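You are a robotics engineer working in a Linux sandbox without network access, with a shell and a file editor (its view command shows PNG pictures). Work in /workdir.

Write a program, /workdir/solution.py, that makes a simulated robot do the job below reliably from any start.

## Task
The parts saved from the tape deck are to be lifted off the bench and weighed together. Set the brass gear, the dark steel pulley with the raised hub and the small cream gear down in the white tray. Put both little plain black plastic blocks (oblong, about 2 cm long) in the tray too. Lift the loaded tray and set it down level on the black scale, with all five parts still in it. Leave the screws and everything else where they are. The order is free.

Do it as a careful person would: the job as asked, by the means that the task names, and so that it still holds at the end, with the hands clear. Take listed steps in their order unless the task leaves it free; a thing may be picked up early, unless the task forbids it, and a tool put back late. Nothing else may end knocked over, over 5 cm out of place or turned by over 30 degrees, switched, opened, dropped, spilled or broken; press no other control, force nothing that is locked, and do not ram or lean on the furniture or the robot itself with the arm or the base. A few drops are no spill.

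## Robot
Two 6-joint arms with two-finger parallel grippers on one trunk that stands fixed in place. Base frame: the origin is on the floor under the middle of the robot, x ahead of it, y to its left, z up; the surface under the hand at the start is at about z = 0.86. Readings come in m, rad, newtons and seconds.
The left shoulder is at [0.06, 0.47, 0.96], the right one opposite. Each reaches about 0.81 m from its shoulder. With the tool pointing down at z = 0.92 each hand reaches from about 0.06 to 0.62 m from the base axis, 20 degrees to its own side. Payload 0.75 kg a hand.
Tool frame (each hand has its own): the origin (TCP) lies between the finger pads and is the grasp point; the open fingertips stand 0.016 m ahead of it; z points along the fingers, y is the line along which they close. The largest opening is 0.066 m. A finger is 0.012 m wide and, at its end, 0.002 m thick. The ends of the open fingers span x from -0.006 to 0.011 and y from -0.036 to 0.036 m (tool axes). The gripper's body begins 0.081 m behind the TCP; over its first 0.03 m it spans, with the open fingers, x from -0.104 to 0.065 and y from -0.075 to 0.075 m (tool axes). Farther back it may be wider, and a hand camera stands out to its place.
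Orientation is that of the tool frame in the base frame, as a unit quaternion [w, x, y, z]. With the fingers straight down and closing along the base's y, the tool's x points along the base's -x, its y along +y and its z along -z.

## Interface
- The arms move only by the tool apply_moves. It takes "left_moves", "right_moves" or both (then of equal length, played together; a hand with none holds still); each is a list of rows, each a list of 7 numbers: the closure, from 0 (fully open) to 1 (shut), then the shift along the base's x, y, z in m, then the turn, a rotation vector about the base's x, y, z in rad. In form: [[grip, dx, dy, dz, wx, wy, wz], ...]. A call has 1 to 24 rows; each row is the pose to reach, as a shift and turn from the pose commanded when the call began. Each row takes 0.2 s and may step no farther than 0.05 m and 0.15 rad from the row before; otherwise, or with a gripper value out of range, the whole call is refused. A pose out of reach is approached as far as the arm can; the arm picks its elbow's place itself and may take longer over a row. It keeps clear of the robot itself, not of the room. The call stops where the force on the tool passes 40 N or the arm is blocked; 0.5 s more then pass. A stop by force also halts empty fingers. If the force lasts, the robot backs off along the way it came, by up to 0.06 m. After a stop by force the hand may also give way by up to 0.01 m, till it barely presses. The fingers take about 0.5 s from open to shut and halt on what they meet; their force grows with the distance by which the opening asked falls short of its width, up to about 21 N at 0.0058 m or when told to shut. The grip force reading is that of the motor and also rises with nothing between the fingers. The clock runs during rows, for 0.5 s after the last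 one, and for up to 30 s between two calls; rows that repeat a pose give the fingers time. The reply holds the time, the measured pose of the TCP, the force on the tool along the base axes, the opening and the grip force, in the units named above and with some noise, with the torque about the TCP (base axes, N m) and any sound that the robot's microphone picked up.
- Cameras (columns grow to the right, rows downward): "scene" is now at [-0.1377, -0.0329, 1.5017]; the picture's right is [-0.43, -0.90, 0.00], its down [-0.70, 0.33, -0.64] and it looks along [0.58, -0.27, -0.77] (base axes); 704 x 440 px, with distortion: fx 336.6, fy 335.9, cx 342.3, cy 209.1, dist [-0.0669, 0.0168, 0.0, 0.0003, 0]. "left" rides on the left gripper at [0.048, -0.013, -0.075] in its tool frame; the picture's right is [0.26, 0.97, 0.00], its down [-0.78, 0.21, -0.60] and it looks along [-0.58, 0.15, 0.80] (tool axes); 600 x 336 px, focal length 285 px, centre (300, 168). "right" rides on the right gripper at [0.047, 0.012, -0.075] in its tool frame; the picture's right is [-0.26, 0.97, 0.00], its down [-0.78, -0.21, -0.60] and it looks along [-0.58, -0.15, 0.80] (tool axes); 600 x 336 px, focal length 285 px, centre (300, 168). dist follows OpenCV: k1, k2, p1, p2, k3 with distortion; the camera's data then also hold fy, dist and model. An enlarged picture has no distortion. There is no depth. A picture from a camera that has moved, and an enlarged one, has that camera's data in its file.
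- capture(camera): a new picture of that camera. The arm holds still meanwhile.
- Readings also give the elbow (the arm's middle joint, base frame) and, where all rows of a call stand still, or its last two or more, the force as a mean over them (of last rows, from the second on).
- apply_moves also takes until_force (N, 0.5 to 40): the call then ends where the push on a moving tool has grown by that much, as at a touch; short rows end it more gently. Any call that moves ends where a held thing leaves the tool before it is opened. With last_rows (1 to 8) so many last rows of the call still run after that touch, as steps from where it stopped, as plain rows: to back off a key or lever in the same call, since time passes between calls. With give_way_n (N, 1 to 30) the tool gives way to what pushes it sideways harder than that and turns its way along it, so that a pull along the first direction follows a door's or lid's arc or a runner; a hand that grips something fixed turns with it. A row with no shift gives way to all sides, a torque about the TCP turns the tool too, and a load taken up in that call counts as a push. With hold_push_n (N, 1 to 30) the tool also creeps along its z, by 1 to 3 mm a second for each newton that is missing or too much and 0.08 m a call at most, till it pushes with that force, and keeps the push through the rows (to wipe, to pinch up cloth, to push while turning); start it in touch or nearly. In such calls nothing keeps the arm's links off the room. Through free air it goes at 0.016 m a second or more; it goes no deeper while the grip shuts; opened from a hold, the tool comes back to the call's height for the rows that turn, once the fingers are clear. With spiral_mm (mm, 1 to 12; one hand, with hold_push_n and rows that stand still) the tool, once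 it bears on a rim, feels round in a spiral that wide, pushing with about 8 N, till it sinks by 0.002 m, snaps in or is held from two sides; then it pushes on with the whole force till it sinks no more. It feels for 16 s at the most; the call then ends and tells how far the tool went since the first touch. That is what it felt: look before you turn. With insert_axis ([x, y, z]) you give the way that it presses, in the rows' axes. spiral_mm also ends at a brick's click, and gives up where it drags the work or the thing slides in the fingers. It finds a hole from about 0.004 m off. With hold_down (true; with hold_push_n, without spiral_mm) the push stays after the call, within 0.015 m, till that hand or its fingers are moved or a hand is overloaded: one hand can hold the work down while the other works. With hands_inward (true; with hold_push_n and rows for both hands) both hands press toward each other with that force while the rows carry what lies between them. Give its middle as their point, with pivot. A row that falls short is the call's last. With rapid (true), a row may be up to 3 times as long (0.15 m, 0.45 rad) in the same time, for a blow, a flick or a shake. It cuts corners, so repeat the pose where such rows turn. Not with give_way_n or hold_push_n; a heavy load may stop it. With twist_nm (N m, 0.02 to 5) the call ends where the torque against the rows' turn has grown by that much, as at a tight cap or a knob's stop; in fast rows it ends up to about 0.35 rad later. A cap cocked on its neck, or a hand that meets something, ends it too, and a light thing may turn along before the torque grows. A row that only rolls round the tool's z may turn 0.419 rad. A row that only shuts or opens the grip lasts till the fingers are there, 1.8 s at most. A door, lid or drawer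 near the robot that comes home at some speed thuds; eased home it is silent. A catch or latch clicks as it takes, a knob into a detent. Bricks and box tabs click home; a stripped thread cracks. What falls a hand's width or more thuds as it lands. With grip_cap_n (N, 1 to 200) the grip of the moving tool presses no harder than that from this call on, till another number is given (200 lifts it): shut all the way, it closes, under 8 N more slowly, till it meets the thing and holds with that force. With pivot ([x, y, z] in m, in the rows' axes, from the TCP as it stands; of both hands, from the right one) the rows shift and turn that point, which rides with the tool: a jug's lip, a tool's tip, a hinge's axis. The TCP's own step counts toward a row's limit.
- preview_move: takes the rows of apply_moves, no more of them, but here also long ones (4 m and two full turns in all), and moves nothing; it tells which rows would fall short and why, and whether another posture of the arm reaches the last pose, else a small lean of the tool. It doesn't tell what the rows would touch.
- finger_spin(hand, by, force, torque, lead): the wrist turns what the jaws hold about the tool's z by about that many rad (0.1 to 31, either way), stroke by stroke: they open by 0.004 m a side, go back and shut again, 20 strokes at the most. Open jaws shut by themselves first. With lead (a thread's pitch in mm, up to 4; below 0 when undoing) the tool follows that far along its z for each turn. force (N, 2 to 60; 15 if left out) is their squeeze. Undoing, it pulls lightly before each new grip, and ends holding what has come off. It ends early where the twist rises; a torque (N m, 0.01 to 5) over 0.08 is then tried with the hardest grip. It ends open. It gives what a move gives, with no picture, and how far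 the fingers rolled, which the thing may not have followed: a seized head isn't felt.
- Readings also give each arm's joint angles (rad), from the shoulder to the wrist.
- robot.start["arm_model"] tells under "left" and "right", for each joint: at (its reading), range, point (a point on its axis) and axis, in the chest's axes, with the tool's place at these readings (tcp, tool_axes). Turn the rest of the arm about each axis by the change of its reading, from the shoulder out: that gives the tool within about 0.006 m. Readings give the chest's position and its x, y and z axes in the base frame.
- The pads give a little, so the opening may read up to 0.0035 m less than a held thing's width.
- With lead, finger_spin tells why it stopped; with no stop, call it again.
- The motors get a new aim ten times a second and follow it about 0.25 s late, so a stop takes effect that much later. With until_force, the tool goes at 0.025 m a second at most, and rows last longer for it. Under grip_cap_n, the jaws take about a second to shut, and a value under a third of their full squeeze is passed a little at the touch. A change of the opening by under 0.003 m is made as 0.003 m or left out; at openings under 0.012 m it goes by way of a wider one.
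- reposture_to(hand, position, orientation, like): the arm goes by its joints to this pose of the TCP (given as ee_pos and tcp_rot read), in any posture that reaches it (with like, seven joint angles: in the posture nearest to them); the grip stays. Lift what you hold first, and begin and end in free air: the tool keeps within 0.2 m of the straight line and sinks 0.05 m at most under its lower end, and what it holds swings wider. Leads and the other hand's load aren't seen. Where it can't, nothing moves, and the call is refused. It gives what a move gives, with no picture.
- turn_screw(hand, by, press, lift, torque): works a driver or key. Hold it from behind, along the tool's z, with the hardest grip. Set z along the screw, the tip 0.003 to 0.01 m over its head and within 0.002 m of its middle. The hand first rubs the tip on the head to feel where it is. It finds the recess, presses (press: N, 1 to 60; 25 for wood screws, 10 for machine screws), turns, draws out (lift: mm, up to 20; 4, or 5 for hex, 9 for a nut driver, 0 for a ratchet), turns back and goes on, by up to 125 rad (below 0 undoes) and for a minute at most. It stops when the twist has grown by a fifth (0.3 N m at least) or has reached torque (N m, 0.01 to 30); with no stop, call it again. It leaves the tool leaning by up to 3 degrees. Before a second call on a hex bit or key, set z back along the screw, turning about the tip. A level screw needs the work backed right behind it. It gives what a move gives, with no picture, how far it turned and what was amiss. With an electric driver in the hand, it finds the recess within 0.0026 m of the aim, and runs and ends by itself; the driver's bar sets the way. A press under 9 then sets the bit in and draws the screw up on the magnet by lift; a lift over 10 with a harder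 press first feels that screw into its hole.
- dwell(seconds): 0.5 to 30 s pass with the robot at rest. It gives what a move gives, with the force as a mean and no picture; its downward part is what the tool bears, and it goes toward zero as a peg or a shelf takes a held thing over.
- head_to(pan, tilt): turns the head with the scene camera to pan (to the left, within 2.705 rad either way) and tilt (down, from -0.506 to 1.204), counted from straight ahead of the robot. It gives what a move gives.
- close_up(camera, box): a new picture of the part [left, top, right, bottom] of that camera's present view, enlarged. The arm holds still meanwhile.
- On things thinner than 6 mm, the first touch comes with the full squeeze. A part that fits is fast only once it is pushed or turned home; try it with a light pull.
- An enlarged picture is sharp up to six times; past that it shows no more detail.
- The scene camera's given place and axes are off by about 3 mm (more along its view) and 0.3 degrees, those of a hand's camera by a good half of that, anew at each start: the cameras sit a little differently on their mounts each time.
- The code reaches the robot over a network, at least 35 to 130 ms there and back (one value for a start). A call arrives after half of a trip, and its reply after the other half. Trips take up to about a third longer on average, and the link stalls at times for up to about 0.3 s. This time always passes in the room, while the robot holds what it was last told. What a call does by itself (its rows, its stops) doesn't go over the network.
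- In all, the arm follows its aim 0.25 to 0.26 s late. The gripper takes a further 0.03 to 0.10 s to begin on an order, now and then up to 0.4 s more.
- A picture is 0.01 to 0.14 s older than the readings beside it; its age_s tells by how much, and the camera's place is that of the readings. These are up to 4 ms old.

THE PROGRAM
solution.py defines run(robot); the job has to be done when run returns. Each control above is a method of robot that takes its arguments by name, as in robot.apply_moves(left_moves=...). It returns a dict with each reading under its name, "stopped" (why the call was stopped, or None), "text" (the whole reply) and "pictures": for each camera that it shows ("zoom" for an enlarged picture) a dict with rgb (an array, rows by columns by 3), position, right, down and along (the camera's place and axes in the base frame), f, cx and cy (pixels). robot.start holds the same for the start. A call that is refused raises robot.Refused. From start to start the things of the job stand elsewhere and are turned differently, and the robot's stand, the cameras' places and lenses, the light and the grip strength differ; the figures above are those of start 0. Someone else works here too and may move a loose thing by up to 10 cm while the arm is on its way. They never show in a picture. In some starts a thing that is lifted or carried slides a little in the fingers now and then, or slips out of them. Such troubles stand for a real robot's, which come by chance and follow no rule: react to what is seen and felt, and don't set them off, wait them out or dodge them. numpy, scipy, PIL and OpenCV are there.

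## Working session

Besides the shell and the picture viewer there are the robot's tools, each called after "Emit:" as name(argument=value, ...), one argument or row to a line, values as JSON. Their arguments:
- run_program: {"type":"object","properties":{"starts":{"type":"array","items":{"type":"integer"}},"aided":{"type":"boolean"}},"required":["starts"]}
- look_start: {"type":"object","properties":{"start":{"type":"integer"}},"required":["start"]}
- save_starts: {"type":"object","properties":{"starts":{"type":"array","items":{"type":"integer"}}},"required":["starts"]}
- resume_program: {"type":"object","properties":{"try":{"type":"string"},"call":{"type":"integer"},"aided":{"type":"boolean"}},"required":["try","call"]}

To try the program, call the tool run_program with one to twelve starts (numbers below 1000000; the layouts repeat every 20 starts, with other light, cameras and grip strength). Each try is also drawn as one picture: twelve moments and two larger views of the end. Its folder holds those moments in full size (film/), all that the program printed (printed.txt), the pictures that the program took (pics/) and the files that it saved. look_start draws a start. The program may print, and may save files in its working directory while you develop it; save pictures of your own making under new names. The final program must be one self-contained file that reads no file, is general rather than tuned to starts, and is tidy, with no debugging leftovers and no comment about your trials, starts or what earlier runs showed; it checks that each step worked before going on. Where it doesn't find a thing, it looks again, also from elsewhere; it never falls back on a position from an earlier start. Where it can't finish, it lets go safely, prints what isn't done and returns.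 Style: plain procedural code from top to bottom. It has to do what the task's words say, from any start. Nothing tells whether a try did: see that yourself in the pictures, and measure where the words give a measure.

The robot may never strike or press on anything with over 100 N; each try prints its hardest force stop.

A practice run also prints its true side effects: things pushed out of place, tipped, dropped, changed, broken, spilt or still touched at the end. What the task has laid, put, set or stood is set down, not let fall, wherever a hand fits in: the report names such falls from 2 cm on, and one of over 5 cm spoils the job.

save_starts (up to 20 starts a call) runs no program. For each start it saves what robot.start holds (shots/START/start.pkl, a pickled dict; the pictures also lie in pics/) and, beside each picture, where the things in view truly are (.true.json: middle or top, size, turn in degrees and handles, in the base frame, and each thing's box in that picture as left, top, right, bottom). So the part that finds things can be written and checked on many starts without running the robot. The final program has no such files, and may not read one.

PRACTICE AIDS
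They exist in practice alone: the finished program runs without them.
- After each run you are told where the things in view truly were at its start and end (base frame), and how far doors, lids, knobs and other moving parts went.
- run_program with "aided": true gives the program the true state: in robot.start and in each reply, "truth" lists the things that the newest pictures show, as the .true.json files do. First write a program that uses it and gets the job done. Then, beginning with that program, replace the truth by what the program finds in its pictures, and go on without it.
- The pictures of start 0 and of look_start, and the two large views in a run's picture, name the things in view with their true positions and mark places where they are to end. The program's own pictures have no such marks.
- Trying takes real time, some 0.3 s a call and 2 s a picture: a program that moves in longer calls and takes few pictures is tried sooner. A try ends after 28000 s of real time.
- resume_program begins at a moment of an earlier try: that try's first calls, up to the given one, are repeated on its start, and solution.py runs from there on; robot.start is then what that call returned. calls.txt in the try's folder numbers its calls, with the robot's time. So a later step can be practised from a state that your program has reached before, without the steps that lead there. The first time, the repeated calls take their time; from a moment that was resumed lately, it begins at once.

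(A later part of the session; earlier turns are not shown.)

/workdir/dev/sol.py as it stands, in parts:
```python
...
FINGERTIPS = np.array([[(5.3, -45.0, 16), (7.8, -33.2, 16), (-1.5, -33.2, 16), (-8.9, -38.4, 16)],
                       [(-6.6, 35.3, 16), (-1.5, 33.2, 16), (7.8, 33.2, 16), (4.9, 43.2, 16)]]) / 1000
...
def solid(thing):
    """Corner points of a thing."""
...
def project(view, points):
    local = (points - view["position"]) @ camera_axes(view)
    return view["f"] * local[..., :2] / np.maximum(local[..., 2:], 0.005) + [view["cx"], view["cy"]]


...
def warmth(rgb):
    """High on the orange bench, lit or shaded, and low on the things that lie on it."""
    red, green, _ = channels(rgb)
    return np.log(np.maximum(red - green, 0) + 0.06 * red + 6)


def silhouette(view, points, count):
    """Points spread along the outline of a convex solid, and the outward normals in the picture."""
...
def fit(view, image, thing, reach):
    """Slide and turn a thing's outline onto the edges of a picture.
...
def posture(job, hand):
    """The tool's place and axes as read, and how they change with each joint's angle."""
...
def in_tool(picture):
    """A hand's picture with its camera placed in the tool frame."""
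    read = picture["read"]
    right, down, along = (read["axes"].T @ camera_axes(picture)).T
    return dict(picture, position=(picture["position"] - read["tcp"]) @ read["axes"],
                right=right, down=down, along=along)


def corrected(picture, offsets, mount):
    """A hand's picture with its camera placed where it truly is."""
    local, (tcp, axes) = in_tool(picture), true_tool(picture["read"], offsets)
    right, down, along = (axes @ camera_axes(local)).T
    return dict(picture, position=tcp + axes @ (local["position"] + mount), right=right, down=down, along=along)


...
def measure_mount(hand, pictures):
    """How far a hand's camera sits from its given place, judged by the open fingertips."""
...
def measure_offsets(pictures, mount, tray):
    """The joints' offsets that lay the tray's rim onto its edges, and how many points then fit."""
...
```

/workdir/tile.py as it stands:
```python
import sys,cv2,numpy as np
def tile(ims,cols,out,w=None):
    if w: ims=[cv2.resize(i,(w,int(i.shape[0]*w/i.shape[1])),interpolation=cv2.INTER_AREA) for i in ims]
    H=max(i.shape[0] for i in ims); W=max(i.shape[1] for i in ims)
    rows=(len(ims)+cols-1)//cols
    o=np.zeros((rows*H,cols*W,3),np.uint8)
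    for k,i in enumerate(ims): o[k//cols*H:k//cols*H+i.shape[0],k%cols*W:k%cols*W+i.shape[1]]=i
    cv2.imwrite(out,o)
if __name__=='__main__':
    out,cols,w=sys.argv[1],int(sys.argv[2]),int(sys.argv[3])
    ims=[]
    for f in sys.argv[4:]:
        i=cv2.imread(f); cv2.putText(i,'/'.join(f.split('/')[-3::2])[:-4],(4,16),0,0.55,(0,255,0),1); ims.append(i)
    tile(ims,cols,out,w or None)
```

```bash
        if not travel(job, hand, pose, 0.06, 0.025) or not holding(job, hand):
            return False
    return True


def transfer(job, part):
    """Bring a part from the bench into the tray, or to where the other hand can take it."""
    plan = plan_transfer(job, part)
    if plan is None:
        return
    hand, grasp, width, goal = plan
    if hand not in job["calibrated"]:
        calibrate(job, hand)
        return
    note("transfer", hand, grasp, goal)
    if pick(job, hand, part, grasp, width):
        carried = carry(job, hand, raised(goal, HOVER))
        tray = look_again(job, "tray")
        note("tray", (tray["place"] - job["tray"]["place"]) * 1000, tray["share"], carried)
        if holding(job, hand):
            down = touch_down(job, hand, goal)
            note("set", (down - goal)[:3] * 1000, np.degrees((down - goal)[3:]), job["now"][hand + "_contact_force"])
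            set_gap(job, hand, finger_gap(job, hand) + 0.011)
            if outside(tray, down) < 0:
                job["loaded"].append(dict(part, place=down[:3]))
    park(job, hand)


def plan_weighing(job):
    """The poses in which the right hand takes the tray by a long wall and sets it on the scale."""
    tray, scale, maps, plans = job["tray"], job["scale"], obstacles(job, job["tray"]), []
    target = scale["place"] + turn(scale["yaw"]) @ [0.012, 0, SCALE_HEIGHT]
    for side, flip, end, pitch in grid([-1, 1], [0, np.pi], [-np.pi / 2, np.pi / 2], PITCHES[:3]):
        poses = []
        for place, yaw in ((tray["place"], tray["yaw"]), (target, scale["yaw"] + end)):
            wall = place + turn(yaw) @ [0, side * 0.059, TRAY_FLOOR]
            outward = bearing("right", wall)
            poses.append([*wall, outward + wrap(yaw + flip - outward), pitch, 0])
        poses = np.array(poses)
        cost = strain("right", poses).sum() + 4 * pitch + crowding(maps, poses[:1], 0.024)[0]
        plans.append((cost + 0.5 * abs(poses[1, 3] - poses[0, 3]), *poses))
    cost, grasp, goal = min(plans, key=lambda plan: plan[0])
    return (grasp, goal) if np.isfinite(cost) else None


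def weigh(job):
    hand = "right"
    if hand not in job["calibrated"]:
        calibrate(job, hand)
    grasp, goal = plan_weighing(job)
    note("weigh", grasp, goal)
    job["grip"][hand] = 1 - 0.024 / WIDEST
    approach(job, hand, raised(grasp, HOVER))
    settle(job, hand, raised(grasp, HOVER), 0.004)
    note("hover", view=hand_view(job, hand), thing=job["tray"])
    down = touch_down(job, hand, grasp)
    note("down", (down - grasp)[:3] * 1000, np.degrees((down - grasp)[3:]), job["now"][hand + "_contact_force"])
    set_gap(job, hand, 0.0)
    note("gap", finger_gap(job, hand), view=hand_view(job, hand), thing=job["tray"])
    travel(job, hand, raised(grasp, 0.04), 0.02, 0.008)
    settle(job, hand, raised(grasp, 0.04), 0.004)
    note("lifted", finger_gap(job, hand), view=hand_view(job, hand))
    note("lifted", view=look_at(job, job["tray"]["place"], 0.2))
    travel(job, hand, raised(goal, 0.04 - SCALE_HEIGHT), 0.05, 0.015)
    note("over", finger_gap(job, hand), view=hand_view(job, hand))
    note("over", view=look_at(job, job["scale"]["place"], 0.2))
    down = touch_down(job, hand, goal)
    note("down", (down - goal)[:3] * 1000, np.degrees((down - goal)[3:]), job["now"][hand + "_contact_force"])
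    set_gap(job, hand, 0.022)
    park(job, hand)
    note("end", view=look_at(job, job["scale"]["place"], 0.16))


def run(robot):
    job = {"robot": robot, "now": robot.start, "model": robot.start["arm_model"], "loaded": [], "calibrated": set(),
           "grip": {hand: 0.0 for hand in SHOULDER}, "offsets": {hand: np.zeros(6) for hand in SHOULDER},
           "mount": {hand: np.zeros(3) for hand in SHOULDER}}
    for hand in SHOULDER:
        park(job, hand)
    aim_head(job, *HEAD_POSES[0])
    for _ in range(16):
        if not survey(job):
            print("no tray or scale")
            return
        note("survey", [(p["kind"], np.round(p["place"][:2], 3).tolist()) for p in job["loose"]], job=job)
        if not job["loose"]:
            break
        transfer(job, job["loose"][0])
    weigh(job)
E
sed -i 's/    middle = on_map(job_camera, scale\["place"\]) if False else scale\["place"\]/    middle = scale["place"]/' dev/sol.py
cat > dev/wrap.py <<'E'


# ======================= development only =======================
import pickle as _pk, time as _tm, traceback as _tb
np.set_printoptions(suppress=True, precision=3, linewidth=200)
_LOG, _F, _N = [], [], [0]
def _fmt(a):
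    if isinstance(a, (float, np.floating)): return '%.4g' % a
    if isinstance(a, np.ndarray): return str(np.round(a, 1 if np.abs(a).max() > 4 else 3))
    return str(a)
def note(tag, *a, view=None, thing=None, job=None):
    _F[0].write('[%d] %s %s\n' % (_N[0], tag, ' '.join(map(_fmt, a)))); _F[0].flush()
    if view is not None:
        im = view['rgb'][..., ::-1].copy()
        if thing is not None:
            for uv in project(view, silhouette(view, solid(thing), 40)[0]):
                if np.abs(uv).max() < 2000: cv2.circle(im, tuple(np.int32(np.round(uv))), 1, (0, 255, 0), -1)
        cv2.putText(im, '%d %s' % (_N[0], tag), (4, 16), 0, 0.55, (255, 255, 0), 2)
        cv2.imwrite('v%03d_%s.jpg' % (_N[0], tag), im)
    if job is not None:
        im = job['flat'][..., ::-1].copy()
        im[job['clutter']] = im[job['clutter']] // 2 + np.uint8([120, 0, 0])
        im[job['bulk']] = im[job['bulk']] // 2 + np.uint8([0, 90, 0])
        for t in [job['tray'], job['scale']] + job['loose'] + job['loaded']:
            c = np.int32((solid(t)[:, 1::-1] - MAP_ORIGIN[::-1]) / CELL)
            cv2.polylines(im, [cv2.convexHull(c)], True, (0, 0, 255), 1)
        cv2.imwrite('m%03d.jpg' % _N[0], im[::-1, ::-1])
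class _Spy:
    def __init__(s, r): s.r, s.start, s.Refused = r, r.start, r.Refused
    def __getattr__(s, name):
        def call(**k):
            o = getattr(s.r, name)(**k); _N[0] += 1
            _LOG.append((name, k, {a: ({c: {x: (cv2.imencode('.png', y)[1] if x == 'rgb' else y) for x, y in p.items()} for c, p in b.items()} if a == 'pictures' else b) for a, b in o.items()}))
            if o.get('stopped'): note('STOPPED', o['stopped'])
            return o
        return call
_run = run
def run(robot):
    _F.append(open('notes.txt', 'w'))
    try: _run(_Spy(robot))
    except Exception: print(_tb.format_exc()[-900:])
    _pk.dump((robot.start, _LOG), open('log.pkl', 'wb'))
E
cat > mk.sh <<'E'
#!/bin/sh
cat /workdir/dev/sol.py /workdir/dev/wrap.py > /workdir/solution.py; python3 -m py_compile /workdir/solution.py
E
chmod +x mk.sh; ./mk.sh; df -h /workdir | tail -1
```

```text
/dev/vda        252G  1.7G   80G   3% /
```

Emit:
run_program(
  starts=[1],
  aided=true,
)

```text
start 1: the program ran to its end; ended at 9 s after 12 calls; force stops 0; side effects: none; picture: runs/006_start1/film.png
truly, at the start (base frame, m): brass gear middle [0.31, 0.111, 0.866], turned -105.0 degrees; drip tray top [0.315, -0.078, 0.863], turned 64.0 degrees; drive pulley middle [0.331, 0.198, 0.867], turned -48.0 degrees; nylon pinion middle [0.414, 0.158, 0.866], turned -29.0 degrees; catch block middle [0.605, -0.127, 0.864], turned 126.0 degrees; drip tray middle [0.315, -0.078, 0.868], turned 64.0 degrees; catch block middle [0.423, 0.072, 0.864], turned 33.0 degrees; parts scale middle [0.302, -0.329, 0.869], turned 159.0 degrees; parts scale tare button middle [0.282, -0.229, 0.879], slid to -0.0 (shut 0.0, open 0.002); wire basket middle [0.38, 0.35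, 0.894], turned -90.0 degrees; push rivet middle [0.524, -0.144, 0.863], turned -37.0 degrees; 2.5 x 6 mm flange screw middle [0.522, -0.078, 0.864], turned -89.0 degrees; thin panel nut middle [0.539, -0.148, 0.861], turned -72.0 degrees; 4.5 x 6 mm washer screw middle [0.547, -0.117, 0.866], turned -127.0 degrees; stripped tape transport middle [0.515, 0.05, 0.868], turned -87.0 degrees; 3.5 x 8 mm mushroom head screw middle [0.549, -0.153, 0.863], turned -58.0 degrees
truly, at the end (base frame, m): brass gear middle [0.31, 0.111, 0.866], turned -105.0 degrees; drip tray top [0.315, -0.078, 0.863], turned 64.0 degrees; drive pulley middle [0.331, 0.198, 0.867], turned -48.0 degrees; nylon pinion middle [0.414, 0.158, 0.866], turned -29.0 degrees; catch block middle [0.605, -0.127, 0.864], turned 126.0 degrees; drip tray middle [0.315, -0.078, 0.868], turned 64.0 degrees; catch block middle [0.423, 0.072, 0.864], turned 33.0 degrees; parts scale middle [0.302, -0.329, 0.869], turned 159.0 degrees; wire basket middle [0.38, 0.35, 0.894], turned -90.0 degrees; felt oil applicator middle [0.28, -0.71, 0.886], turned -90.0 degrees; bath start key middle [0.498, 0.515, 0.901], slid to -0.0 (shut 0.0, open 0.002); jug of deionised water middle [0.34, 0.77, 0.994], turned 0.0 degrees; bath timer middle [0.492, 0.61, 0.895], turned to 0.0 degrees (shut -45.0, open 45.0); bath lid middle [0.568, 0.56, 0.992], turned to -0.0 degrees (shut 0.0, open 100.0); input selector middle [0.525, -0.57, 0.891], turned to -55.0 degrees (shut -55.0, open 55.0); flat screwdriver middle [0.475, -0.68, 0.875], turned -87.0 degrees
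truly, parts that move: parts scale tare button slides from 0 (shut) to 2 (open) mm: -0 at the start, -0 to -0 on the way, -0 at the end; bath start key slides from 0 (shut) to 2 (open) mm: -0 at the start, -0 to -0 on the way, -0 at the end; bath timer turns from -45 (shut) to 45 (open) degrees: 0 at the start, 0 to 0 on the way, 0 at the end; bath lid turns from 0 (shut) to 100 (open) degrees: -0 at the start, -0 to -0 on the way, -0 at the end; input selector turns from -55 (shut) to 55 (open) degrees: -55 at the start, -55 to -55 on the way, -55 at the end
Traceback (most recent call last):
  File "solution.py", line 900, in run
    try: _run(_Spy(robot))
         ~~~~^^^^^^^^^^^^^
  File "solution.py", line 859, in run
    transfer(job, job["loose"][0])
    ~~~~~~~~^^^^^^^^^^^^^^^^^^^^^^
  File "solution.py", line 779, in transfer
    plan = plan_transfer(job, part)
  File "solution.py", line 705, in plan_transfer
    maps, plans = obstacles(job, part), []
                  ~~~~~~~~~^^^^^^^^^^^
  File "solution.py", line 634, in obstacles
    for thing in job["loose"] + job["loaded"] + [job["scale"]] * (job["tray"]["place"][2] < MAP_Z):
                                                ~~~~~~~~~~~~~~~^~~~~~~~~~~~~~~~~~~~~~~~~~~~~~~~~~~
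TypeError: can't multiply sequence by non-int of type 'numpy.bool'
```

```bash
cd /workdir; sed -i 's/\[job\["scale"\]\] \* (job\["tray"\]\["place"\]\[2\] < MAP_Z)/[job["scale"]] * int(job["tray"]["place"][2] < MAP_Z)/' dev/sol.py; ./mk.sh; wc -l dev/sol.py; cat runs/006_start1/notes.txt; ls runs/006_start1
cat > dev/replay.py <<'E'
import sys,pickle,os,cv2,numpy as np
def load(run):
    start,log=pickle.load(open(f'/workdir/runs/{run}/log.pkl','rb'))
    return start,log
def dec(o):
    o=dict(o)
    if 'pictures' in o: o['pictures']={c:dict(p,rgb=cv2.imdecode(p['rgb'],1)) for c,p in o['pictures'].items()}
    return o
class End(BaseException): pass
class Replay:
    class Refused(Exception): pass
    def __init__(s,run): s.start,s.log=load(run); s.i=0
    def __getattr__(s,name):
        def call(**k):
            if s.i>=len(s.log) or s.log[s.i][0]!=name: raise End(f'{s.i} {name}')
            s.i+=1; return dec(s.log[s.i-1][2])
        return call
if __name__=='__main__':
    os.makedirs('/tmp/rp',exist_ok=True); os.chdir('/tmp/rp'); os.system('rm -f /tmp/rp/*')
    g={}; exec(compile(open('/workdir/solution.py').read(),'solution.py','exec'),g)
    try: g['run'](Replay(sys.argv[1]))
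    except End as e: print('end of log',e)
    print(open('notes.txt').read())
E
time python3 dev/replay.py 006_start1
```

```text
860 dev/sol.py
[12] survey [('pulley', [0.324, 0.196]), ('gear', [0.304, 0.11]), ('pinion', [0.406, 0.156]), ('block', [0.416, 0.072]), ('block', [0.593, -0.125])]
calls.txt
film
film.png
log.pkl
m012.jpg
notes.txt
pics
printed.txt
solution.py
end of log 12 apply_moves
[12] survey [('pulley', [0.324, 0.196]), ('gear', [0.304, 0.11]), ('pinion', [0.406, 0.156]), ('block', [0.416, 0.072]), ('block', [0.593, -0.125])]
[12] plan pulley (np.float64(4.0), 'l', np.float64(0.0)) (np.float64(1.2), 'l', np.float64(0.2)) (np.float64(1.9), 'l', np.float64(0.35)) (np.float64(2.6), 'l', np.float64(0.5)) (np.float64(3.2), 'l', np.float64(0.62))

real	0m3.113s
user	0m2.837s
sys	0m0.303s
```

Emit:
run_program(
  starts=[1],
  aided=true,
)

```text
start 1: the program ran to its end; ended at 506 s after 480 calls; force stops 0; side effects: none; picture: runs/007_start1/film.png
truly, at the start (base frame, m): brass gear middle [0.31, 0.111, 0.866], turned -105.0 degrees; drip tray top [0.315, -0.078, 0.863], turned 64.0 degrees; drive pulley middle [0.331, 0.198, 0.867], turned -48.0 degrees; nylon pinion middle [0.414, 0.158, 0.866], turned -29.0 degrees; catch block middle [0.605, -0.127, 0.864], turned 126.0 degrees; drip tray middle [0.315, -0.078, 0.868], turned 64.0 degrees; catch block middle [0.423, 0.072, 0.864], turned 33.0 degrees; parts scale middle [0.302, -0.329, 0.869], turned 159.0 degrees; parts scale tare button middle [0.282, -0.229, 0.879], slid to -0.0 (shut 0.0, open 0.002); wire basket middle [0.38, 0.35, 0.894], turned -90.0 degrees; push rivet middle [0.524, -0.144, 0.863], turned -37.0 degrees; 2.5 x 6 mm flange screw middle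 [0.522, -0.078, 0.864], turned -89.0 degrees; thin panel nut middle [0.539, -0.148, 0.861], turned -72.0 degrees; 4.5 x 6 mm washer screw middle [0.547, -0.117, 0.866], turned -127.0 degrees; stripped tape transport middle [0.515, 0.05, 0.868], turned -87.0 degrees; 3.5 x 8 mm mushroom head screw middle [0.549, -0.153, 0.863], turned -58.0 degrees
truly, at the end (base frame, m): brass gear middle [0.257, -0.323, 0.888], turned 158.0 degrees; drip tray top [0.294, -0.335, 0.881], turned -21.0 degrees; drive pulley middle [0.331, -0.353, 0.889], turned 170.0 degrees; nylon pinion middle [0.228, 0.025, 0.866], turned -57.0 degrees; drip tray middle [0.294, -0.335, 0.886], turned -21.0 degrees; catch block middle [0.423, 0.072, 0.864], turned 33.0 degrees; parts scale middle [0.302, -0.329, 0.869], turned 159.0 degrees; wire basket middle [0.38, 0.35, 0.894], turned -90.0 degrees; felt oil applicator middle [0.28, -0.71, 0.886], turned -90.0 degrees; bath start key middle [0.498, 0.515, 0.901], slid to -0.0 (shut 0.0, open 0.002); bath lid middle [0.568, 0.56, 0.992], turned to -0.0 degrees (shut 0.0, open 100.0); jug of deionised water middle [0.34, 0.77, 0.994], turned 0.0 degrees; bath timer middle [0.492, 0.61, 0.895], turned to 0.0 degrees (shut -45.0, open 45.0); input selector middle [0.525, -0.57, 0.891], turned to -55.0 degrees (shut -55.0, open 55.0); flat screwdriver middle [0.475, -0.68, 0.875], turned -87.0 degrees; parts scale tare button middle [0.282, -0.229, 0.879], slid to -0.0 (shut 0.0, open 0.002)
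truly, parts that move: parts scale tare button slides from 0 (shut) to 2 (open) mm: -0 at the start, -0 to -0 on the way, -0 at the end; bath start key slides from 0 (shut) to 2 (open) mm: -0 at the start, -0 to -0 on the way, -0 at the end; bath timer turns from -45 (shut) to 45 (open) degrees: 0 at the start, 0 to 0 on the way, 0 at the end; bath lid turns from 0 (shut) to 100 (open) degrees: -0 at the start, -0 to -0 on the way, -0 at the end; input selector turns from -55 (shut) to 55 (open) degrees: -55 at the start, -55 to -55 on the way, -55 at the end; volume knob turns from -135 (shut) to 135 (open) degrees: -135 at the start, -135 to -135 on the way, -135 at the end
```

```bash
cd /workdir; cat runs/007_start1/notes.txt
```

```text
[12] survey [('pulley', [0.324, 0.196]), ('gear', [0.303, 0.11]), ('pinion', [0.406, 0.156]), ('block', [0.415, 0.072]), ('block', [0.593, -0.125])]
[12] plan pulley (np.float64(4.0), 'l', np.float64(0.0)) (np.float64(1.2), 'l', np.float64(0.2)) (np.float64(1.9), 'l', np.float64(0.35)) (np.float64(2.6), 'l', np.float64(0.5)) (np.float64(3.2), 'l', np.float64(0.62))
[18] calib left [ 0.473 -0.253  0.649  0.354  0.719  0.042] [-1.333  0.222  3.   ] 206
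[26] survey [('pulley', [0.324, 0.196]), ('gear', [0.303, 0.11]), ('pinion', [0.406, 0.156]), ('block', [0.415, 0.072]), ('block', [0.593, -0.125])]
[26] plan pulley (np.float64(4.0), 'l', np.float64(0.0)) (np.float64(1.2), 'l', np.float64(0.2)) (np.float64(1.9), 'l', np.float64(0.35)) (np.float64(2.6), 'l', np.float64(0.5)) (np.float64(3.2), 'l', np.float64(0.62))
[26] transfer left [ 0.324  0.196  0.86  -0.804  0.2    0.   ] [ 0.323 -0.041  0.863 -1.796  0.2   -0.   ]
[30] sight pulley [-2.109  1.547  0.   ] 0.9688 0.7
[35] sight pulley [0.141 0.141 0.   ] 0.7812 0.6779
[35] down [ 1.026  0.556 -0.468] [ 0.414  0.609 -0.261] [-3.2, 0.3, 27.4]
[36] gap 0.0378 0.039
[44] tray [ 1.172 -0.68   0.   ] 0.6875 True
[49] set [ 0.067 -3.316  1.526] [0.022 0.841 0.124] [9.3, -14.2, 18.5]
[63] survey [('gear', [0.303, 0.11]), ('pinion', [0.406, 0.156]), ('block', [0.415, 0.072]), ('block', [0.593, -0.125])]
[63] plan gear (np.float64(4.0), 'l', np.float64(0.0)) (np.float64(2.5), 'l', np.float64(0.2)) (np.float64(1.9), 'l', np.float64(0.35)) (np.float64(2.5), 'l', np.float64(0.5)) (np.float64(3.2), 'l', np.float64(0.62)) (np.float64(1.8), 'r', np.float64(0.35)) (np.float64(2.7), 'r', np.float64(0.5)) (np.float64(3.5), 'r', np.float64(0.62))
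[69] calib right [ 2.319 -0.266  0.048 -3.055  1.272  1.805] [ 0.    -1.444  1.889] 231
[77] survey [('gear', [0.303, 0.11]), ('pinion', [0.406, 0.156]), ('block', [0.415, 0.072]), ('block', [0.593, -0.125])]
[77] plan gear (np.float64(4.0), 'l', np.float64(0.0)) (np.float64(2.6), 'l', np.float64(0.2)) (np.float64(1.9), 'l', np.float64(0.35)) (np.float64(2.5), 'l', np.float64(0.5)) (np.float64(3.2), 'l', np.float64(0.62)) (np.float64(1.9), 'r', np.float64(0.35)) (np.float64(2.7), 'r', np.float64(0.5)) (np.float64(3.5), 'r', np.float64(0.62))
[77] transfer right [0.303 0.11  0.86  1.174 0.35  0.   ] [ 0.283 -0.11   0.863  1.017  0.35   0.   ]
[82] sight gear [-9.7  3.   0. ] 0.6875 0.4577
[90] sight gear [ 0.    -0.422  0.   ] 0.5625 0.4725
[90] down [0.159 1.157 1.026] [0.095 1.023 0.193] [6.1, 15.0, 16.5]
[104] survey [('gear', [0.303, 0.11]), ('pinion', [0.406, 0.156]), ('block', [0.415, 0.072]), ('block', [0.593, -0.125])]
[104] plan gear (np.float64(4.0), 'l', np.float64(0.0)) (np.float64(2.5), 'l', np.float64(0.2)) (np.float64(1.9), 'l', np.float64(0.35)) (np.float64(2.5), 'l', np.float64(0.5)) (np.float64(3.2), 'l', np.float64(0.62)) (np.float64(1.8), 'r', np.float64(0.35)) (np.float64(2.7), 'r', np.float64(0.5)) (np.float64(3.5), 'r', np.float64(0.62))
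[104] transfer right [0.303 0.11  0.86  1.174 0.35  0.   ] [ 0.283 -0.11   0.863  1.017  0.35   0.   ]
[109] sight gear [-10.   3.   0.] 0.6875 0.5048
[119] sight gear [ 0.    -0.563  0.   ] 0.5781 0.4827
[119] down [0.541 1.68  0.928] [0.385 0.955 0.042] [5.4, 9.2, 7.6]
[133] survey [('gear', [0.303, 0.11]), ('pinion', [0.406, 0.156]), ('block', [0.415, 0.072]), ('block', [0.593, -0.125])]
[133] plan gear (np.float64(4.0), 'l', np.float64(0.0)) (np.float64(2.6), 'l', np.float64(0.2)) (np.float64(1.9), 'l', np.float64(0.35)) (np.float64(2.5), 'l', np.float64(0.5)) (np.float64(3.2), 'l', np.float64(0.62)) (np.float64(1.9), 'r', np.float64(0.35)) (np.float64(2.7), 'r', np.float64(0.5)) (np.float64(3.5), 'r', np.float64(0.62))
[133] transfer right [0.303 0.11  0.86  1.174 0.35  0.   ] [ 0.283 -0.11   0.863  1.017  0.35   0.   ]
[138] sight gear [-9.7  3.   0. ] 0.7188 0.4851
[144] sight gear [ 0.141 -0.563  0.   ] 0.5469 0.4783
[144] down [-0.449  0.94   0.885] [-0.036  0.329 -0.064] [-0.9, -2.0, 12.9]
[158] survey [('gear', [0.303, 0.11]), ('pinion', [0.406, 0.156]), ('block', [0.415, 0.072]), ('block', [0.593, -0.125])]
[158] plan gear (np.float64(4.0), 'l', np.float64(0.0)) (np.float64(2.6), 'l', np.float64(0.2)) (np.float64(1.9), 'l', np.float64(0.35)) (np.float64(2.5), 'l', np.float64(0.5)) (np.float64(3.2), 'l', np.float64(0.62)) (np.float64(1.9), 'r', np.float64(0.35)) (np.float64(2.7), 'r', np.float64(0.5)) (np.float64(3.5), 'r', np.float64(0.62))
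[158] transfer right [0.303 0.11  0.86  1.174 0.35  0.   ] [ 0.283 -0.11   0.863  1.017  0.35   0.   ]
[163] sight gear [-9.4  3.1  0. ] 0.75 0.5402
[169] sight gear [-0.422 -0.844  0.   ] 0.5625 0.4763
[169] down [-0.621  0.768  1.088] [-0.11   0.299  0.378] [3.1, 6.9, 12.3]
[183] survey [('gear', [0.303, 0.11]), ('pinion', [0.406, 0.156]), ('block', [0.415, 0.072]), ('block', [0.593, -0.125])]
[183] plan gear (np.float64(4.0), 'l', np.float64(0.0)) (np.float64(2.6), 'l', np.float64(0.2)) (np.float64(1.9), 'l', np.float64(0.35)) (np.float64(2.5), 'l', np.float64(0.5)) (np.float64(3.2), 'l', np.float64(0.62)) (np.float64(1.9), 'r', np.float64(0.35)) (np.float64(2.7), 'r', np.float64(0.5)) (np.float64(3.5), 'r', np.float64(0.62))
[183] transfer right [0.303 0.11  0.86  1.174 0.35  0.   ] [ 0.283 -0.11   0.863  1.017  0.35   0.   ]
[188] sight gear [-9.8  3.   0. ] 0.7812 0.5067
[197] sight gear [ 0.141 -0.844  0.   ] 0.5781 0.4866
[197] down [0.593 0.584 1.387] [ 0.212  0.643 -0.011] [-3.2, -7.9, 2.6]
[211] survey [('gear', [0.303, 0.11]), ('pinion', [0.406, 0.156]), ('block', [0.415, 0.072]), ('block', [0.593, -0.125])]
[211] plan gear (np.float64(4.0), 'l', np.float64(0.0)) (np.float64(2.6), 'l', np.float64(0.2)) (np.float64(1.9), 'l', np.float64(0.35)) (np.float64(2.5), 'l', np.float64(0.5)) (np.float64(3.2), 'l', np.float64(0.62)) (np.float64(1.9), 'r', np.float64(0.35)) (np.float64(2.7), 'r', np.float64(0.5)) (np.float64(3.5), 'r', np.float64(0.62))
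[211] transfer right [0.303 0.11  0.86  1.174 0.35  0.   ] [ 0.283 -0.11   0.863  1.017  0.35   0.   ]
[216] sight gear [-9.8  3.   0. ] 0.7031 0.5098
[222] sight gear [ 0.141 -0.563  0.   ] 0.5938 0.487
[222] down [-0.86   0.082  0.931] [-0.407 -0.122  0.136] [-0.1, 0.9, 13.4]
[236] survey [('gear', [0.303, 0.11]), ('pinion', [0.406, 0.156]), ('block', [0.415, 0.072]), ('block', [0.593, -0.125])]
[236] plan gear (np.float64(4.0), 'l', np.float64(0.0)) (np.float64(2.6), 'l', np.float64(0.2)) (np.float64(1.9), 'l', np.float64(0.35)) (np.float64(2.5), 'l', np.float64(0.5)) (np.float64(3.2), 'l', np.float64(0.62)) (np.float64(1.9), 'r', np.float64(0.35)) (np.float64(2.7), 'r', np.float64(0.5)) (np.float64(3.5), 'r', np.float64(0.62))
[236] transfer right [0.303 0.11  0.86  1.174 0.35  0.   ] [ 0.283 -0.11   0.863  1.017  0.35   0.   ]
[241] sight gear [-9.3  3.4  0. ] 0.5938 0.4367
[254] survey [('gear', [0.303, 0.11]), ('pinion', [0.406, 0.156]), ('block', [0.415, 0.072]), ('block', [0.593, -0.125])]
[254] plan gear (np.float64(4.0), 'l', np.float64(0.0)) (np.float64(2.6), 'l', np.float64(0.2)) (np.float64(1.9), 'l', np.float64(0.35)) (np.float64(2.5), 'l', np.float64(0.5)) (np.float64(3.2), 'l', np.float64(0.62)) (np.float64(1.9), 'r', np.float64(0.35)) (np.float64(2.7), 'r', np.float64(0.5)) (np.float64(3.5), 'r', np.float64(0.62))
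[254] transfer right [0.303 0.11  0.86  1.174 0.35  0.   ] [ 0.283 -0.11   0.863  1.017  0.35   0.   ]
[259] sight gear [-9.6  2.8  0. ] 0.6719 0.4856
[265] sight gear [-0.422 -0.563  0.   ] 0.5781 0.495
[265] down [-0.775  0.132  0.953] [0.01  0.661 0.285] [2.9, 6.3, 14.4]
[279] survey [('gear', [0.303, 0.11]), ('pinion', [0.406, 0.156]), ('block', [0.415, 0.072]), ('block', [0.593, -0.125])]
[279] plan gear (np.float64(4.0), 'l', np.float64(0.0)) (np.float64(2.6), 'l', np.float64(0.2)) (np.float64(1.9), 'l', np.float64(0.35)) (np.float64(2.5), 'l', np.float64(0.5)) (np.float64(3.2), 'l', np.float64(0.62)) (np.float64(1.9), 'r', np.float64(0.35)) (np.float64(2.7), 'r', np.float64(0.5)) (np.float64(3.5), 'r', np.float64(0.62))
[279] transfer right [0.303 0.11  0.86  1.174 0.35  0.   ] [ 0.283 -0.11   0.863  1.017  0.35   0.   ]
[284] sight gear [-9.4  3.4  0. ] 0.625 0.4376
[294] sight gear [-0.422 -0.844  0.   ] 0.625 0.4899
[294] down [0.795 1.589 1.052] [0.223 1.049 0.006] [8.1, 19.3, 11.7]
[295] gap 0.0366 0.036
[303] tray [ 0.391 -1.172  0.   ] 0.6406 True
[308] set [3.  5.  2.4] [-0.555  1.618  0.048] [1.3, 2.4, 18.4]
[321] survey [('pinion', [0.406, 0.156]), ('block', [0.415, 0.072]), ('block', [0.593, -0.125])]
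[321] plan pinion (np.float64(4.0), 'l', np.float64(0.0)) (np.float64(4.8), 'l', np.float64(0.2)) (np.float64(5.4), 'l', np.float64(0.35)) (np.float64(6.0), 'l', np.float64(0.5)) (np.float64(6.5), 'l', np.float64(0.62))
[321] transfer left [ 0.406  0.156  0.86  -0.738  0.     0.   ] [ 0.22   0.04   0.86  -1.215  0.     0.   ]
[325] sight pinion [-0.984  0.281  0.   ] 0.9062 0.5795
[330] sight pinion [ 0.703 -0.141  0.   ] 0.7188 0.4659
[330] down [ 1.25   0.169 -0.97 ] [ 0.037  0.359 -0.012] [7.1, -7.2, 18.7]
[331] gap 0.0246 0.025
[338] tray [ 0.102 -0.586  0.   ] 0.6562 True
[344] set [-0.235  0.54   0.04 ] [-0.074  0.185  0.011] [-0.8, -4.9, 22.5]
[357] survey [('pinion', [0.222, 0.04]), ('block', [0.415, 0.072]), ('block', [0.593, -0.125])]
[357] plan pinion (np.float64(4.4), 'l', np.float64(0.0)) (np.float64(5.2), 'l', np.float64(0.2)) (np.float64(5.7), 'l', np.float64(0.35)) (np.float64(6.3), 'l', np.float64(0.5)) (np.float64(6.7), 'l', np.float64(0.62)) (np.float64(4.4), 'r', np.float64(0.0)) (np.float64(4.8), 'r', np.float64(0.2)) (np.float64(5.4), 'r', np.float64(0.35)) (np.float64(6.0), 'r', np.float64(0.5)) (np.float64(6.5), 'r', np.float64(0.62))
[357] transfer left [ 0.222  0.04   0.86  -1.209  0.     0.   ] [ 0.22  0.07  0.86 -1.19  0.    0.  ]
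[361] sight pinion [-3.375  1.547  0.   ] 0.8281 0.6251
[366] sight pinion [ 0.703 -0.844  0.   ] 0.7188 0.542
[366] down [-0.231 -0.074 -0.159] [-0.046  0.118  0.111] [1.9, -4.1, 22.6]
[367] gap 0.0248 0.025
[372] tray [0.102 0.195 0.   ] 0.8594 True
[378] set [ 1.3 -4.2  0. ] [-0.208  0.761 -0.025] [5.2, -9.4, 17.0]
[391] survey [('pinion', [0.224, 0.064]), ('block', [0.415, 0.072]), ('block', [0.593, -0.125])]
[391] plan pinion (np.float64(4.1), 'l', np.float64(0.0)) (np.float64(4.9), 'l', np.float64(0.2)) (np.float64(5.5), 'l', np.float64(0.35)) (np.float64(6.1), 'l', np.float64(0.5)) (np.float64(6.6), 'l', np.float64(0.62)) (np.float64(4.8), 'r', np.float64(0.2)) (np.float64(5.4), 'r', np.float64(0.35)) (np.float64(6.0), 'r', np.float64(0.5)) (np.float64(6.5), 'r', np.float64(0.62))
[391] transfer left [ 0.224  0.064  0.86  -1.186  0.     0.   ] [ 0.22   0.025  0.86  -1.226  0.     0.   ]
[395] sight pinion [-3.656  2.109  0.   ] 0.9531 0.6614
[400] sight pinion [ 0.844 -0.984  0.   ] 0.7656 0.5365
[400] down [ 0.753 -0.617 -0.016] [-0.129  0.346 -0.028] [2.9, -5.4, 21.5]
[401] gap 0.0246 0.025
[406] tray [0.    0.391 0.   ] 0.6562 True
[411] set [-0.358 -0.941  0.041] [ 0.043  0.341 -0.013] [1.7, -6.7, 21.1]
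[424] survey [('pinion', [0.222, 0.025]), ('block', [0.415, 0.072]), ('block', [0.593, -0.125])]
[424] plan pinion (np.float64(4.2), 'l', np.float64(0.0)) (np.float64(4.9), 'l', np.float64(0.2)) (np.float64(5.5), 'l', np.float64(0.35)) (np.float64(6.1), 'l', np.float64(0.5)) (np.float64(6.6), 'l', np.float64(0.62)) (np.float64(4.1), 'r', np.float64(0.0)) (np.float64(4.9), 'r', np.float64(0.2)) (np.float64(5.5), 'r', np.float64(0.35)) (np.float64(6.1), 'r', np.float64(0.5)) (np.float64(6.5), 'r', np.float64(0.62))
[424] transfer right [0.222 0.025 0.86  1.253 0.    0.   ] [0.22  0.055 0.86  1.275 0.    0.   ]
[429] sight pinion [-8.  -0.7  0. ] 0.6875 0.4034
[439] sight pinion [-1.125  0.281  0.   ] 0.5312 0.3449
[439] down [0.848 1.893 0.824] [0.053 1.372 0.018] [1.9, 6.5, 4.2]
[445] weigh [ 0.355 -0.103  0.863  1.129  0.     0.   ] [ 0.267 -0.392  0.881 -0.37   0.     0.   ]
[449] hover 
[453] down [0.376 1.814 1.147] [0.336 1.015 0.102] [7.1, 7.4, 20.4]
[455] gap 0.0022
[459] lifted 0.0022
[460] lifted 
[468] over 0.0022
[469] over 
[474] down [4.  3.2 0.9] [0.085 0.859 1.089] [0.5, -1.7, 35.5]
[480] end 
```

```bash
cd /workdir/runs/007_start1; python3 ../../tile.py /tmp/t.png 3 520 v030* v035* v082* v090* v429* v439* v449* v455* v459* v460* v469* v480*
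```

```text
(no output)
```

View /tmp/t.png

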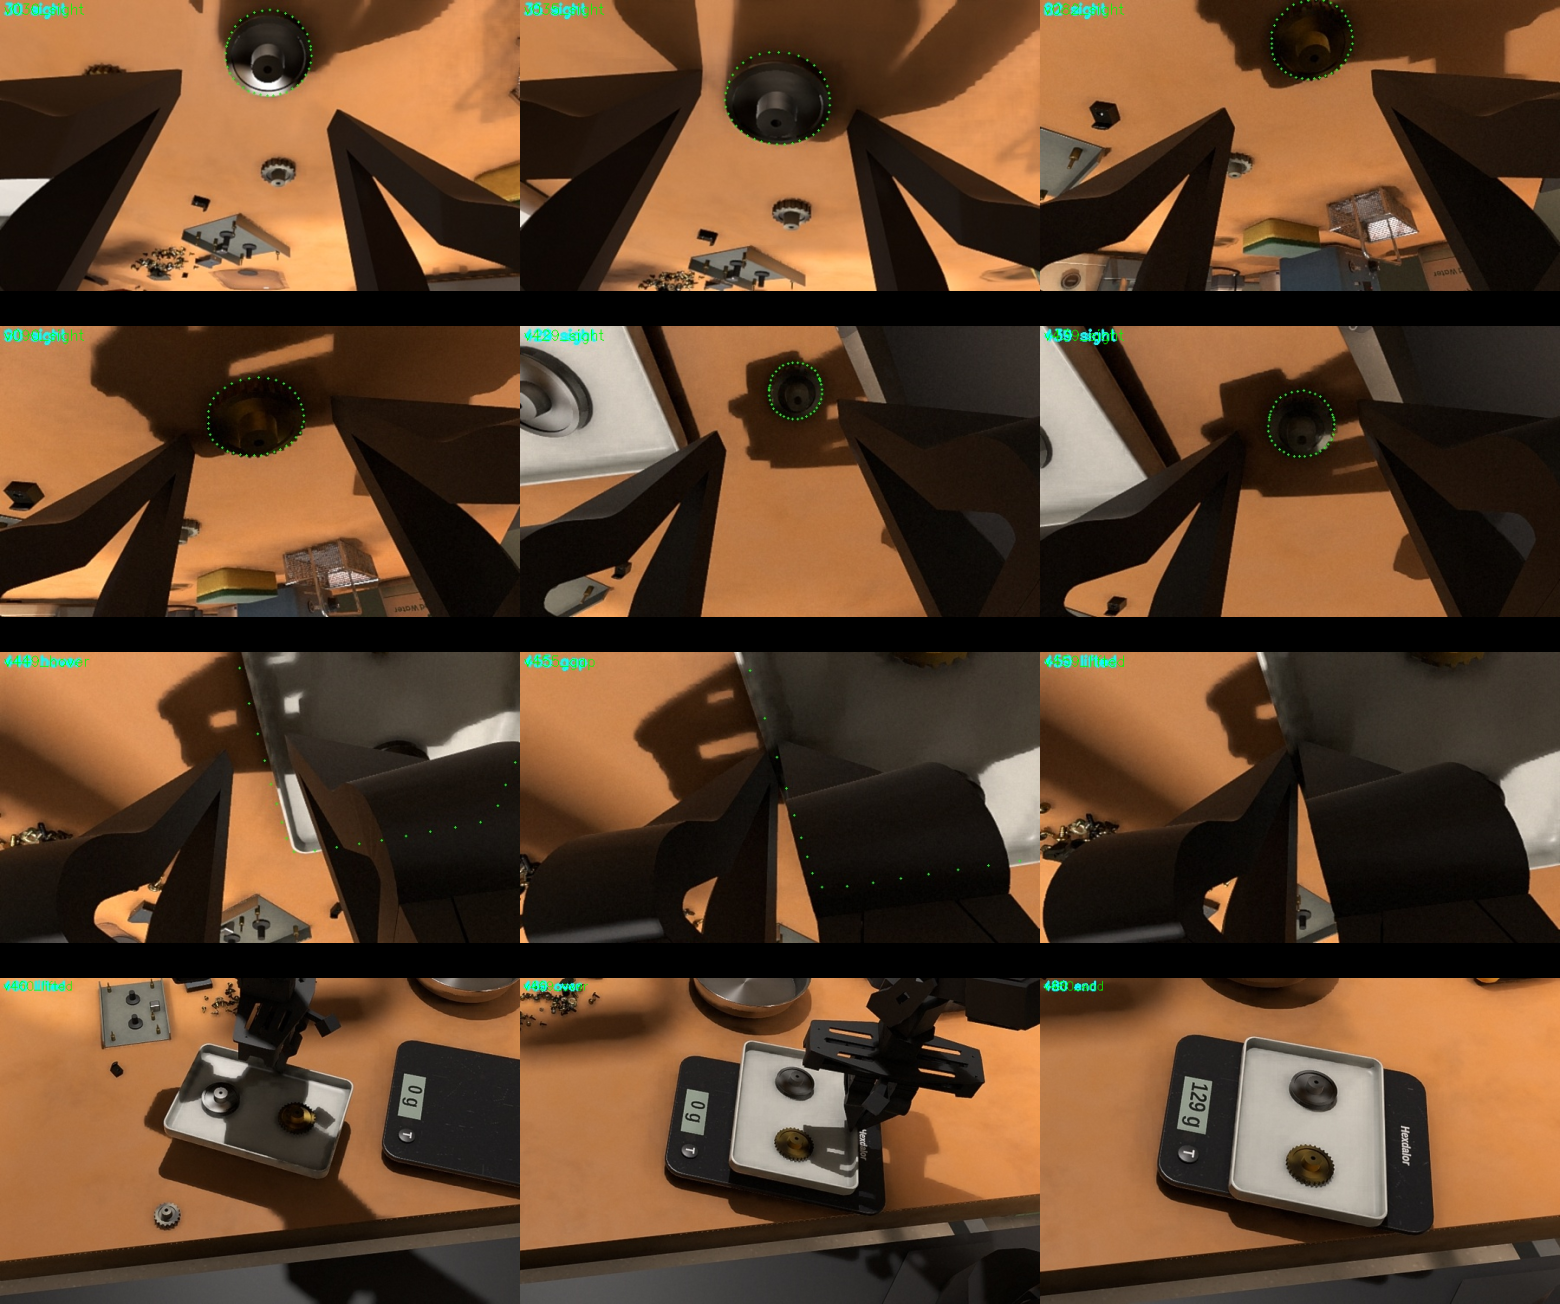

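View /workdir/runs/007_start1/m321.jpg

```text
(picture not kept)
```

```bash
cd /workdir; cat > /tmp/h.py <<'E'
import sys; sys.path.insert(0,'/workdir/dev')
from replay import *
from an import tile
exec(open('/workdir/dev/sol.py').read())
np.set_printoptions(suppress=True,linewidth=200,precision=2)
start,log=load('007_start1')
def pic(i,hand):
    j=i-1
    while log[j][0]=='capture' and j>0 or 'left_ee_pos' not in log[j][2]: j-=1
    job={'now':log[j][2],'model':start['arm_model']}
    return dict(dec(log[i-1][2])['pictures'][hand],read=posture(job,hand))
caps={h:[i+1 for i,l in enumerate(log) if l[0]=='capture' and l[1]['camera']==h] for h in ('left','right')}
print(caps)
T=lambda k,x,y,yaw=0:dict(kind=k,place=np.array([x,y,.86]),yaw=np.radians(yaw))
tray=T('tray',.315,-.078,64)
ims=[]
for h,sights in (('left',[(30,T('pulley',.331,.198)),(35,T('pulley',.331,.198)),(325,T('pinion',.414,.158)),(330,T('pinion',.414,.158))]),('right',[(82,T('gear',.31,.111)),(90,T('gear',.31,.111)),(429,T('pinion',.228,.025)),(439,T('pinion',.228,.025))])):
    P=[pic(i,h) for i in caps[h][:2]]
    mount=measure_mount(h,P)
    for use in ([0],[1],[0,1]):
        off,c=measure_offsets([P[u] for u in use],mount,tray)
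        print(h,use,np.degrees(off),mount*1000,c,(P[0]['read']['jacobian']@off)[:3]*1000,np.degrees((P[0]['read']['jacobian']@off)[3:]))
    for p in P:
        v=corrected(p,off,mount); im=v['rgb'][...,::-1].copy()
        for uv in project(v,silhouette(v,solid(tray),80)[0]): cv2.circle(im,tuple(np.int32(np.round(uv))),1,(0,255,0),-1)
        l=in_tool(p)
        for uv in project(l,(FINGERTIPS*[1,1 if h=='right' else -1,1]).reshape(-1,3)-mount): cv2.circle(im,tuple(np.int32(np.round(uv))),2,(0,0,255),-1)
        ims.append(im)
    for i,t in sights:
        v=corrected(pic(i,h),off,mount); s=fit(v,warmth(v['rgb']),t,0.012); print('   ',i,(s['place']-t['place'])*1000,s['share'])
tile(ims,2,'/tmp/t.png',600)
E
python3 /tmp/h.py
```

```text
{'left': [14, 16, 30, 35, 325, 330, 361, 366, 395, 400], 'right': [65, 67, 82, 90, 109, 119, 138, 144, 163, 169, 188, 197, 216, 222, 241, 259, 265, 284, 294, 429, 439, 449, 455, 459, 468]}
left [0] [-0.07 -0.12  0.06 -0.16  0.88  0.29] [-1.33  0.22  3.  ] 91 [-0.85  3.33  0.1 ] [0.77 0.36 0.24]
left [1] [-0.22  0.25  0.16 -0.07  0.34 -0.51] [-1.33  0.22  3.  ] 117 [ 0.94  2.56 -3.28] [ 0.67  0.24 -0.32]
left [0, 1] [-0.5   0.46 -0.49  0.44  0.96 -0.86] [-1.33  0.22  3.  ] 206 [ 1.85  2.23 -1.6 ] [ 0.55  0.7  -0.39]
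    30 [ 0.19 -0.56  0.  ] 0.96875
    35 [ 0.37 -0.56  0.  ] 0.796875
    325 [-1.13  1.12  0.  ] 0.90625
    330 [-0.56  1.13  0.  ] 0.6875
right [0] [-0.59 -0.04 -0.15 -2.26  0.8  -1.19] [ 0.   -1.44  1.89] 91 [ 9.53 -7.44  1.07] [-1.56 -1.66  1.08]
right [1] [-0.15  0.28 -0.55 -2.48  1.   -0.48] [ 0.   -1.44  1.89] 143 [ 8.07 -5.22  0.82] [-1.78 -1.8   0.85]
right [0, 1] [ 0.26  0.29 -0.77 -3.01  1.41  0.2 ] [ 0.   -1.44  1.89] 233 [ 6.91 -5.1   1.9 ] [-2.2  -2.17  0.7 ]
    82 [ 5.06 -6.19  0.  ] 0.6875
    90 [ 4.69 -6.56  0.  ] 0.546875
    429 [ 5.06 -5.06  0.  ] 0.6875
    439 [ 3.94 -4.69  0.  ] 0.578125
```

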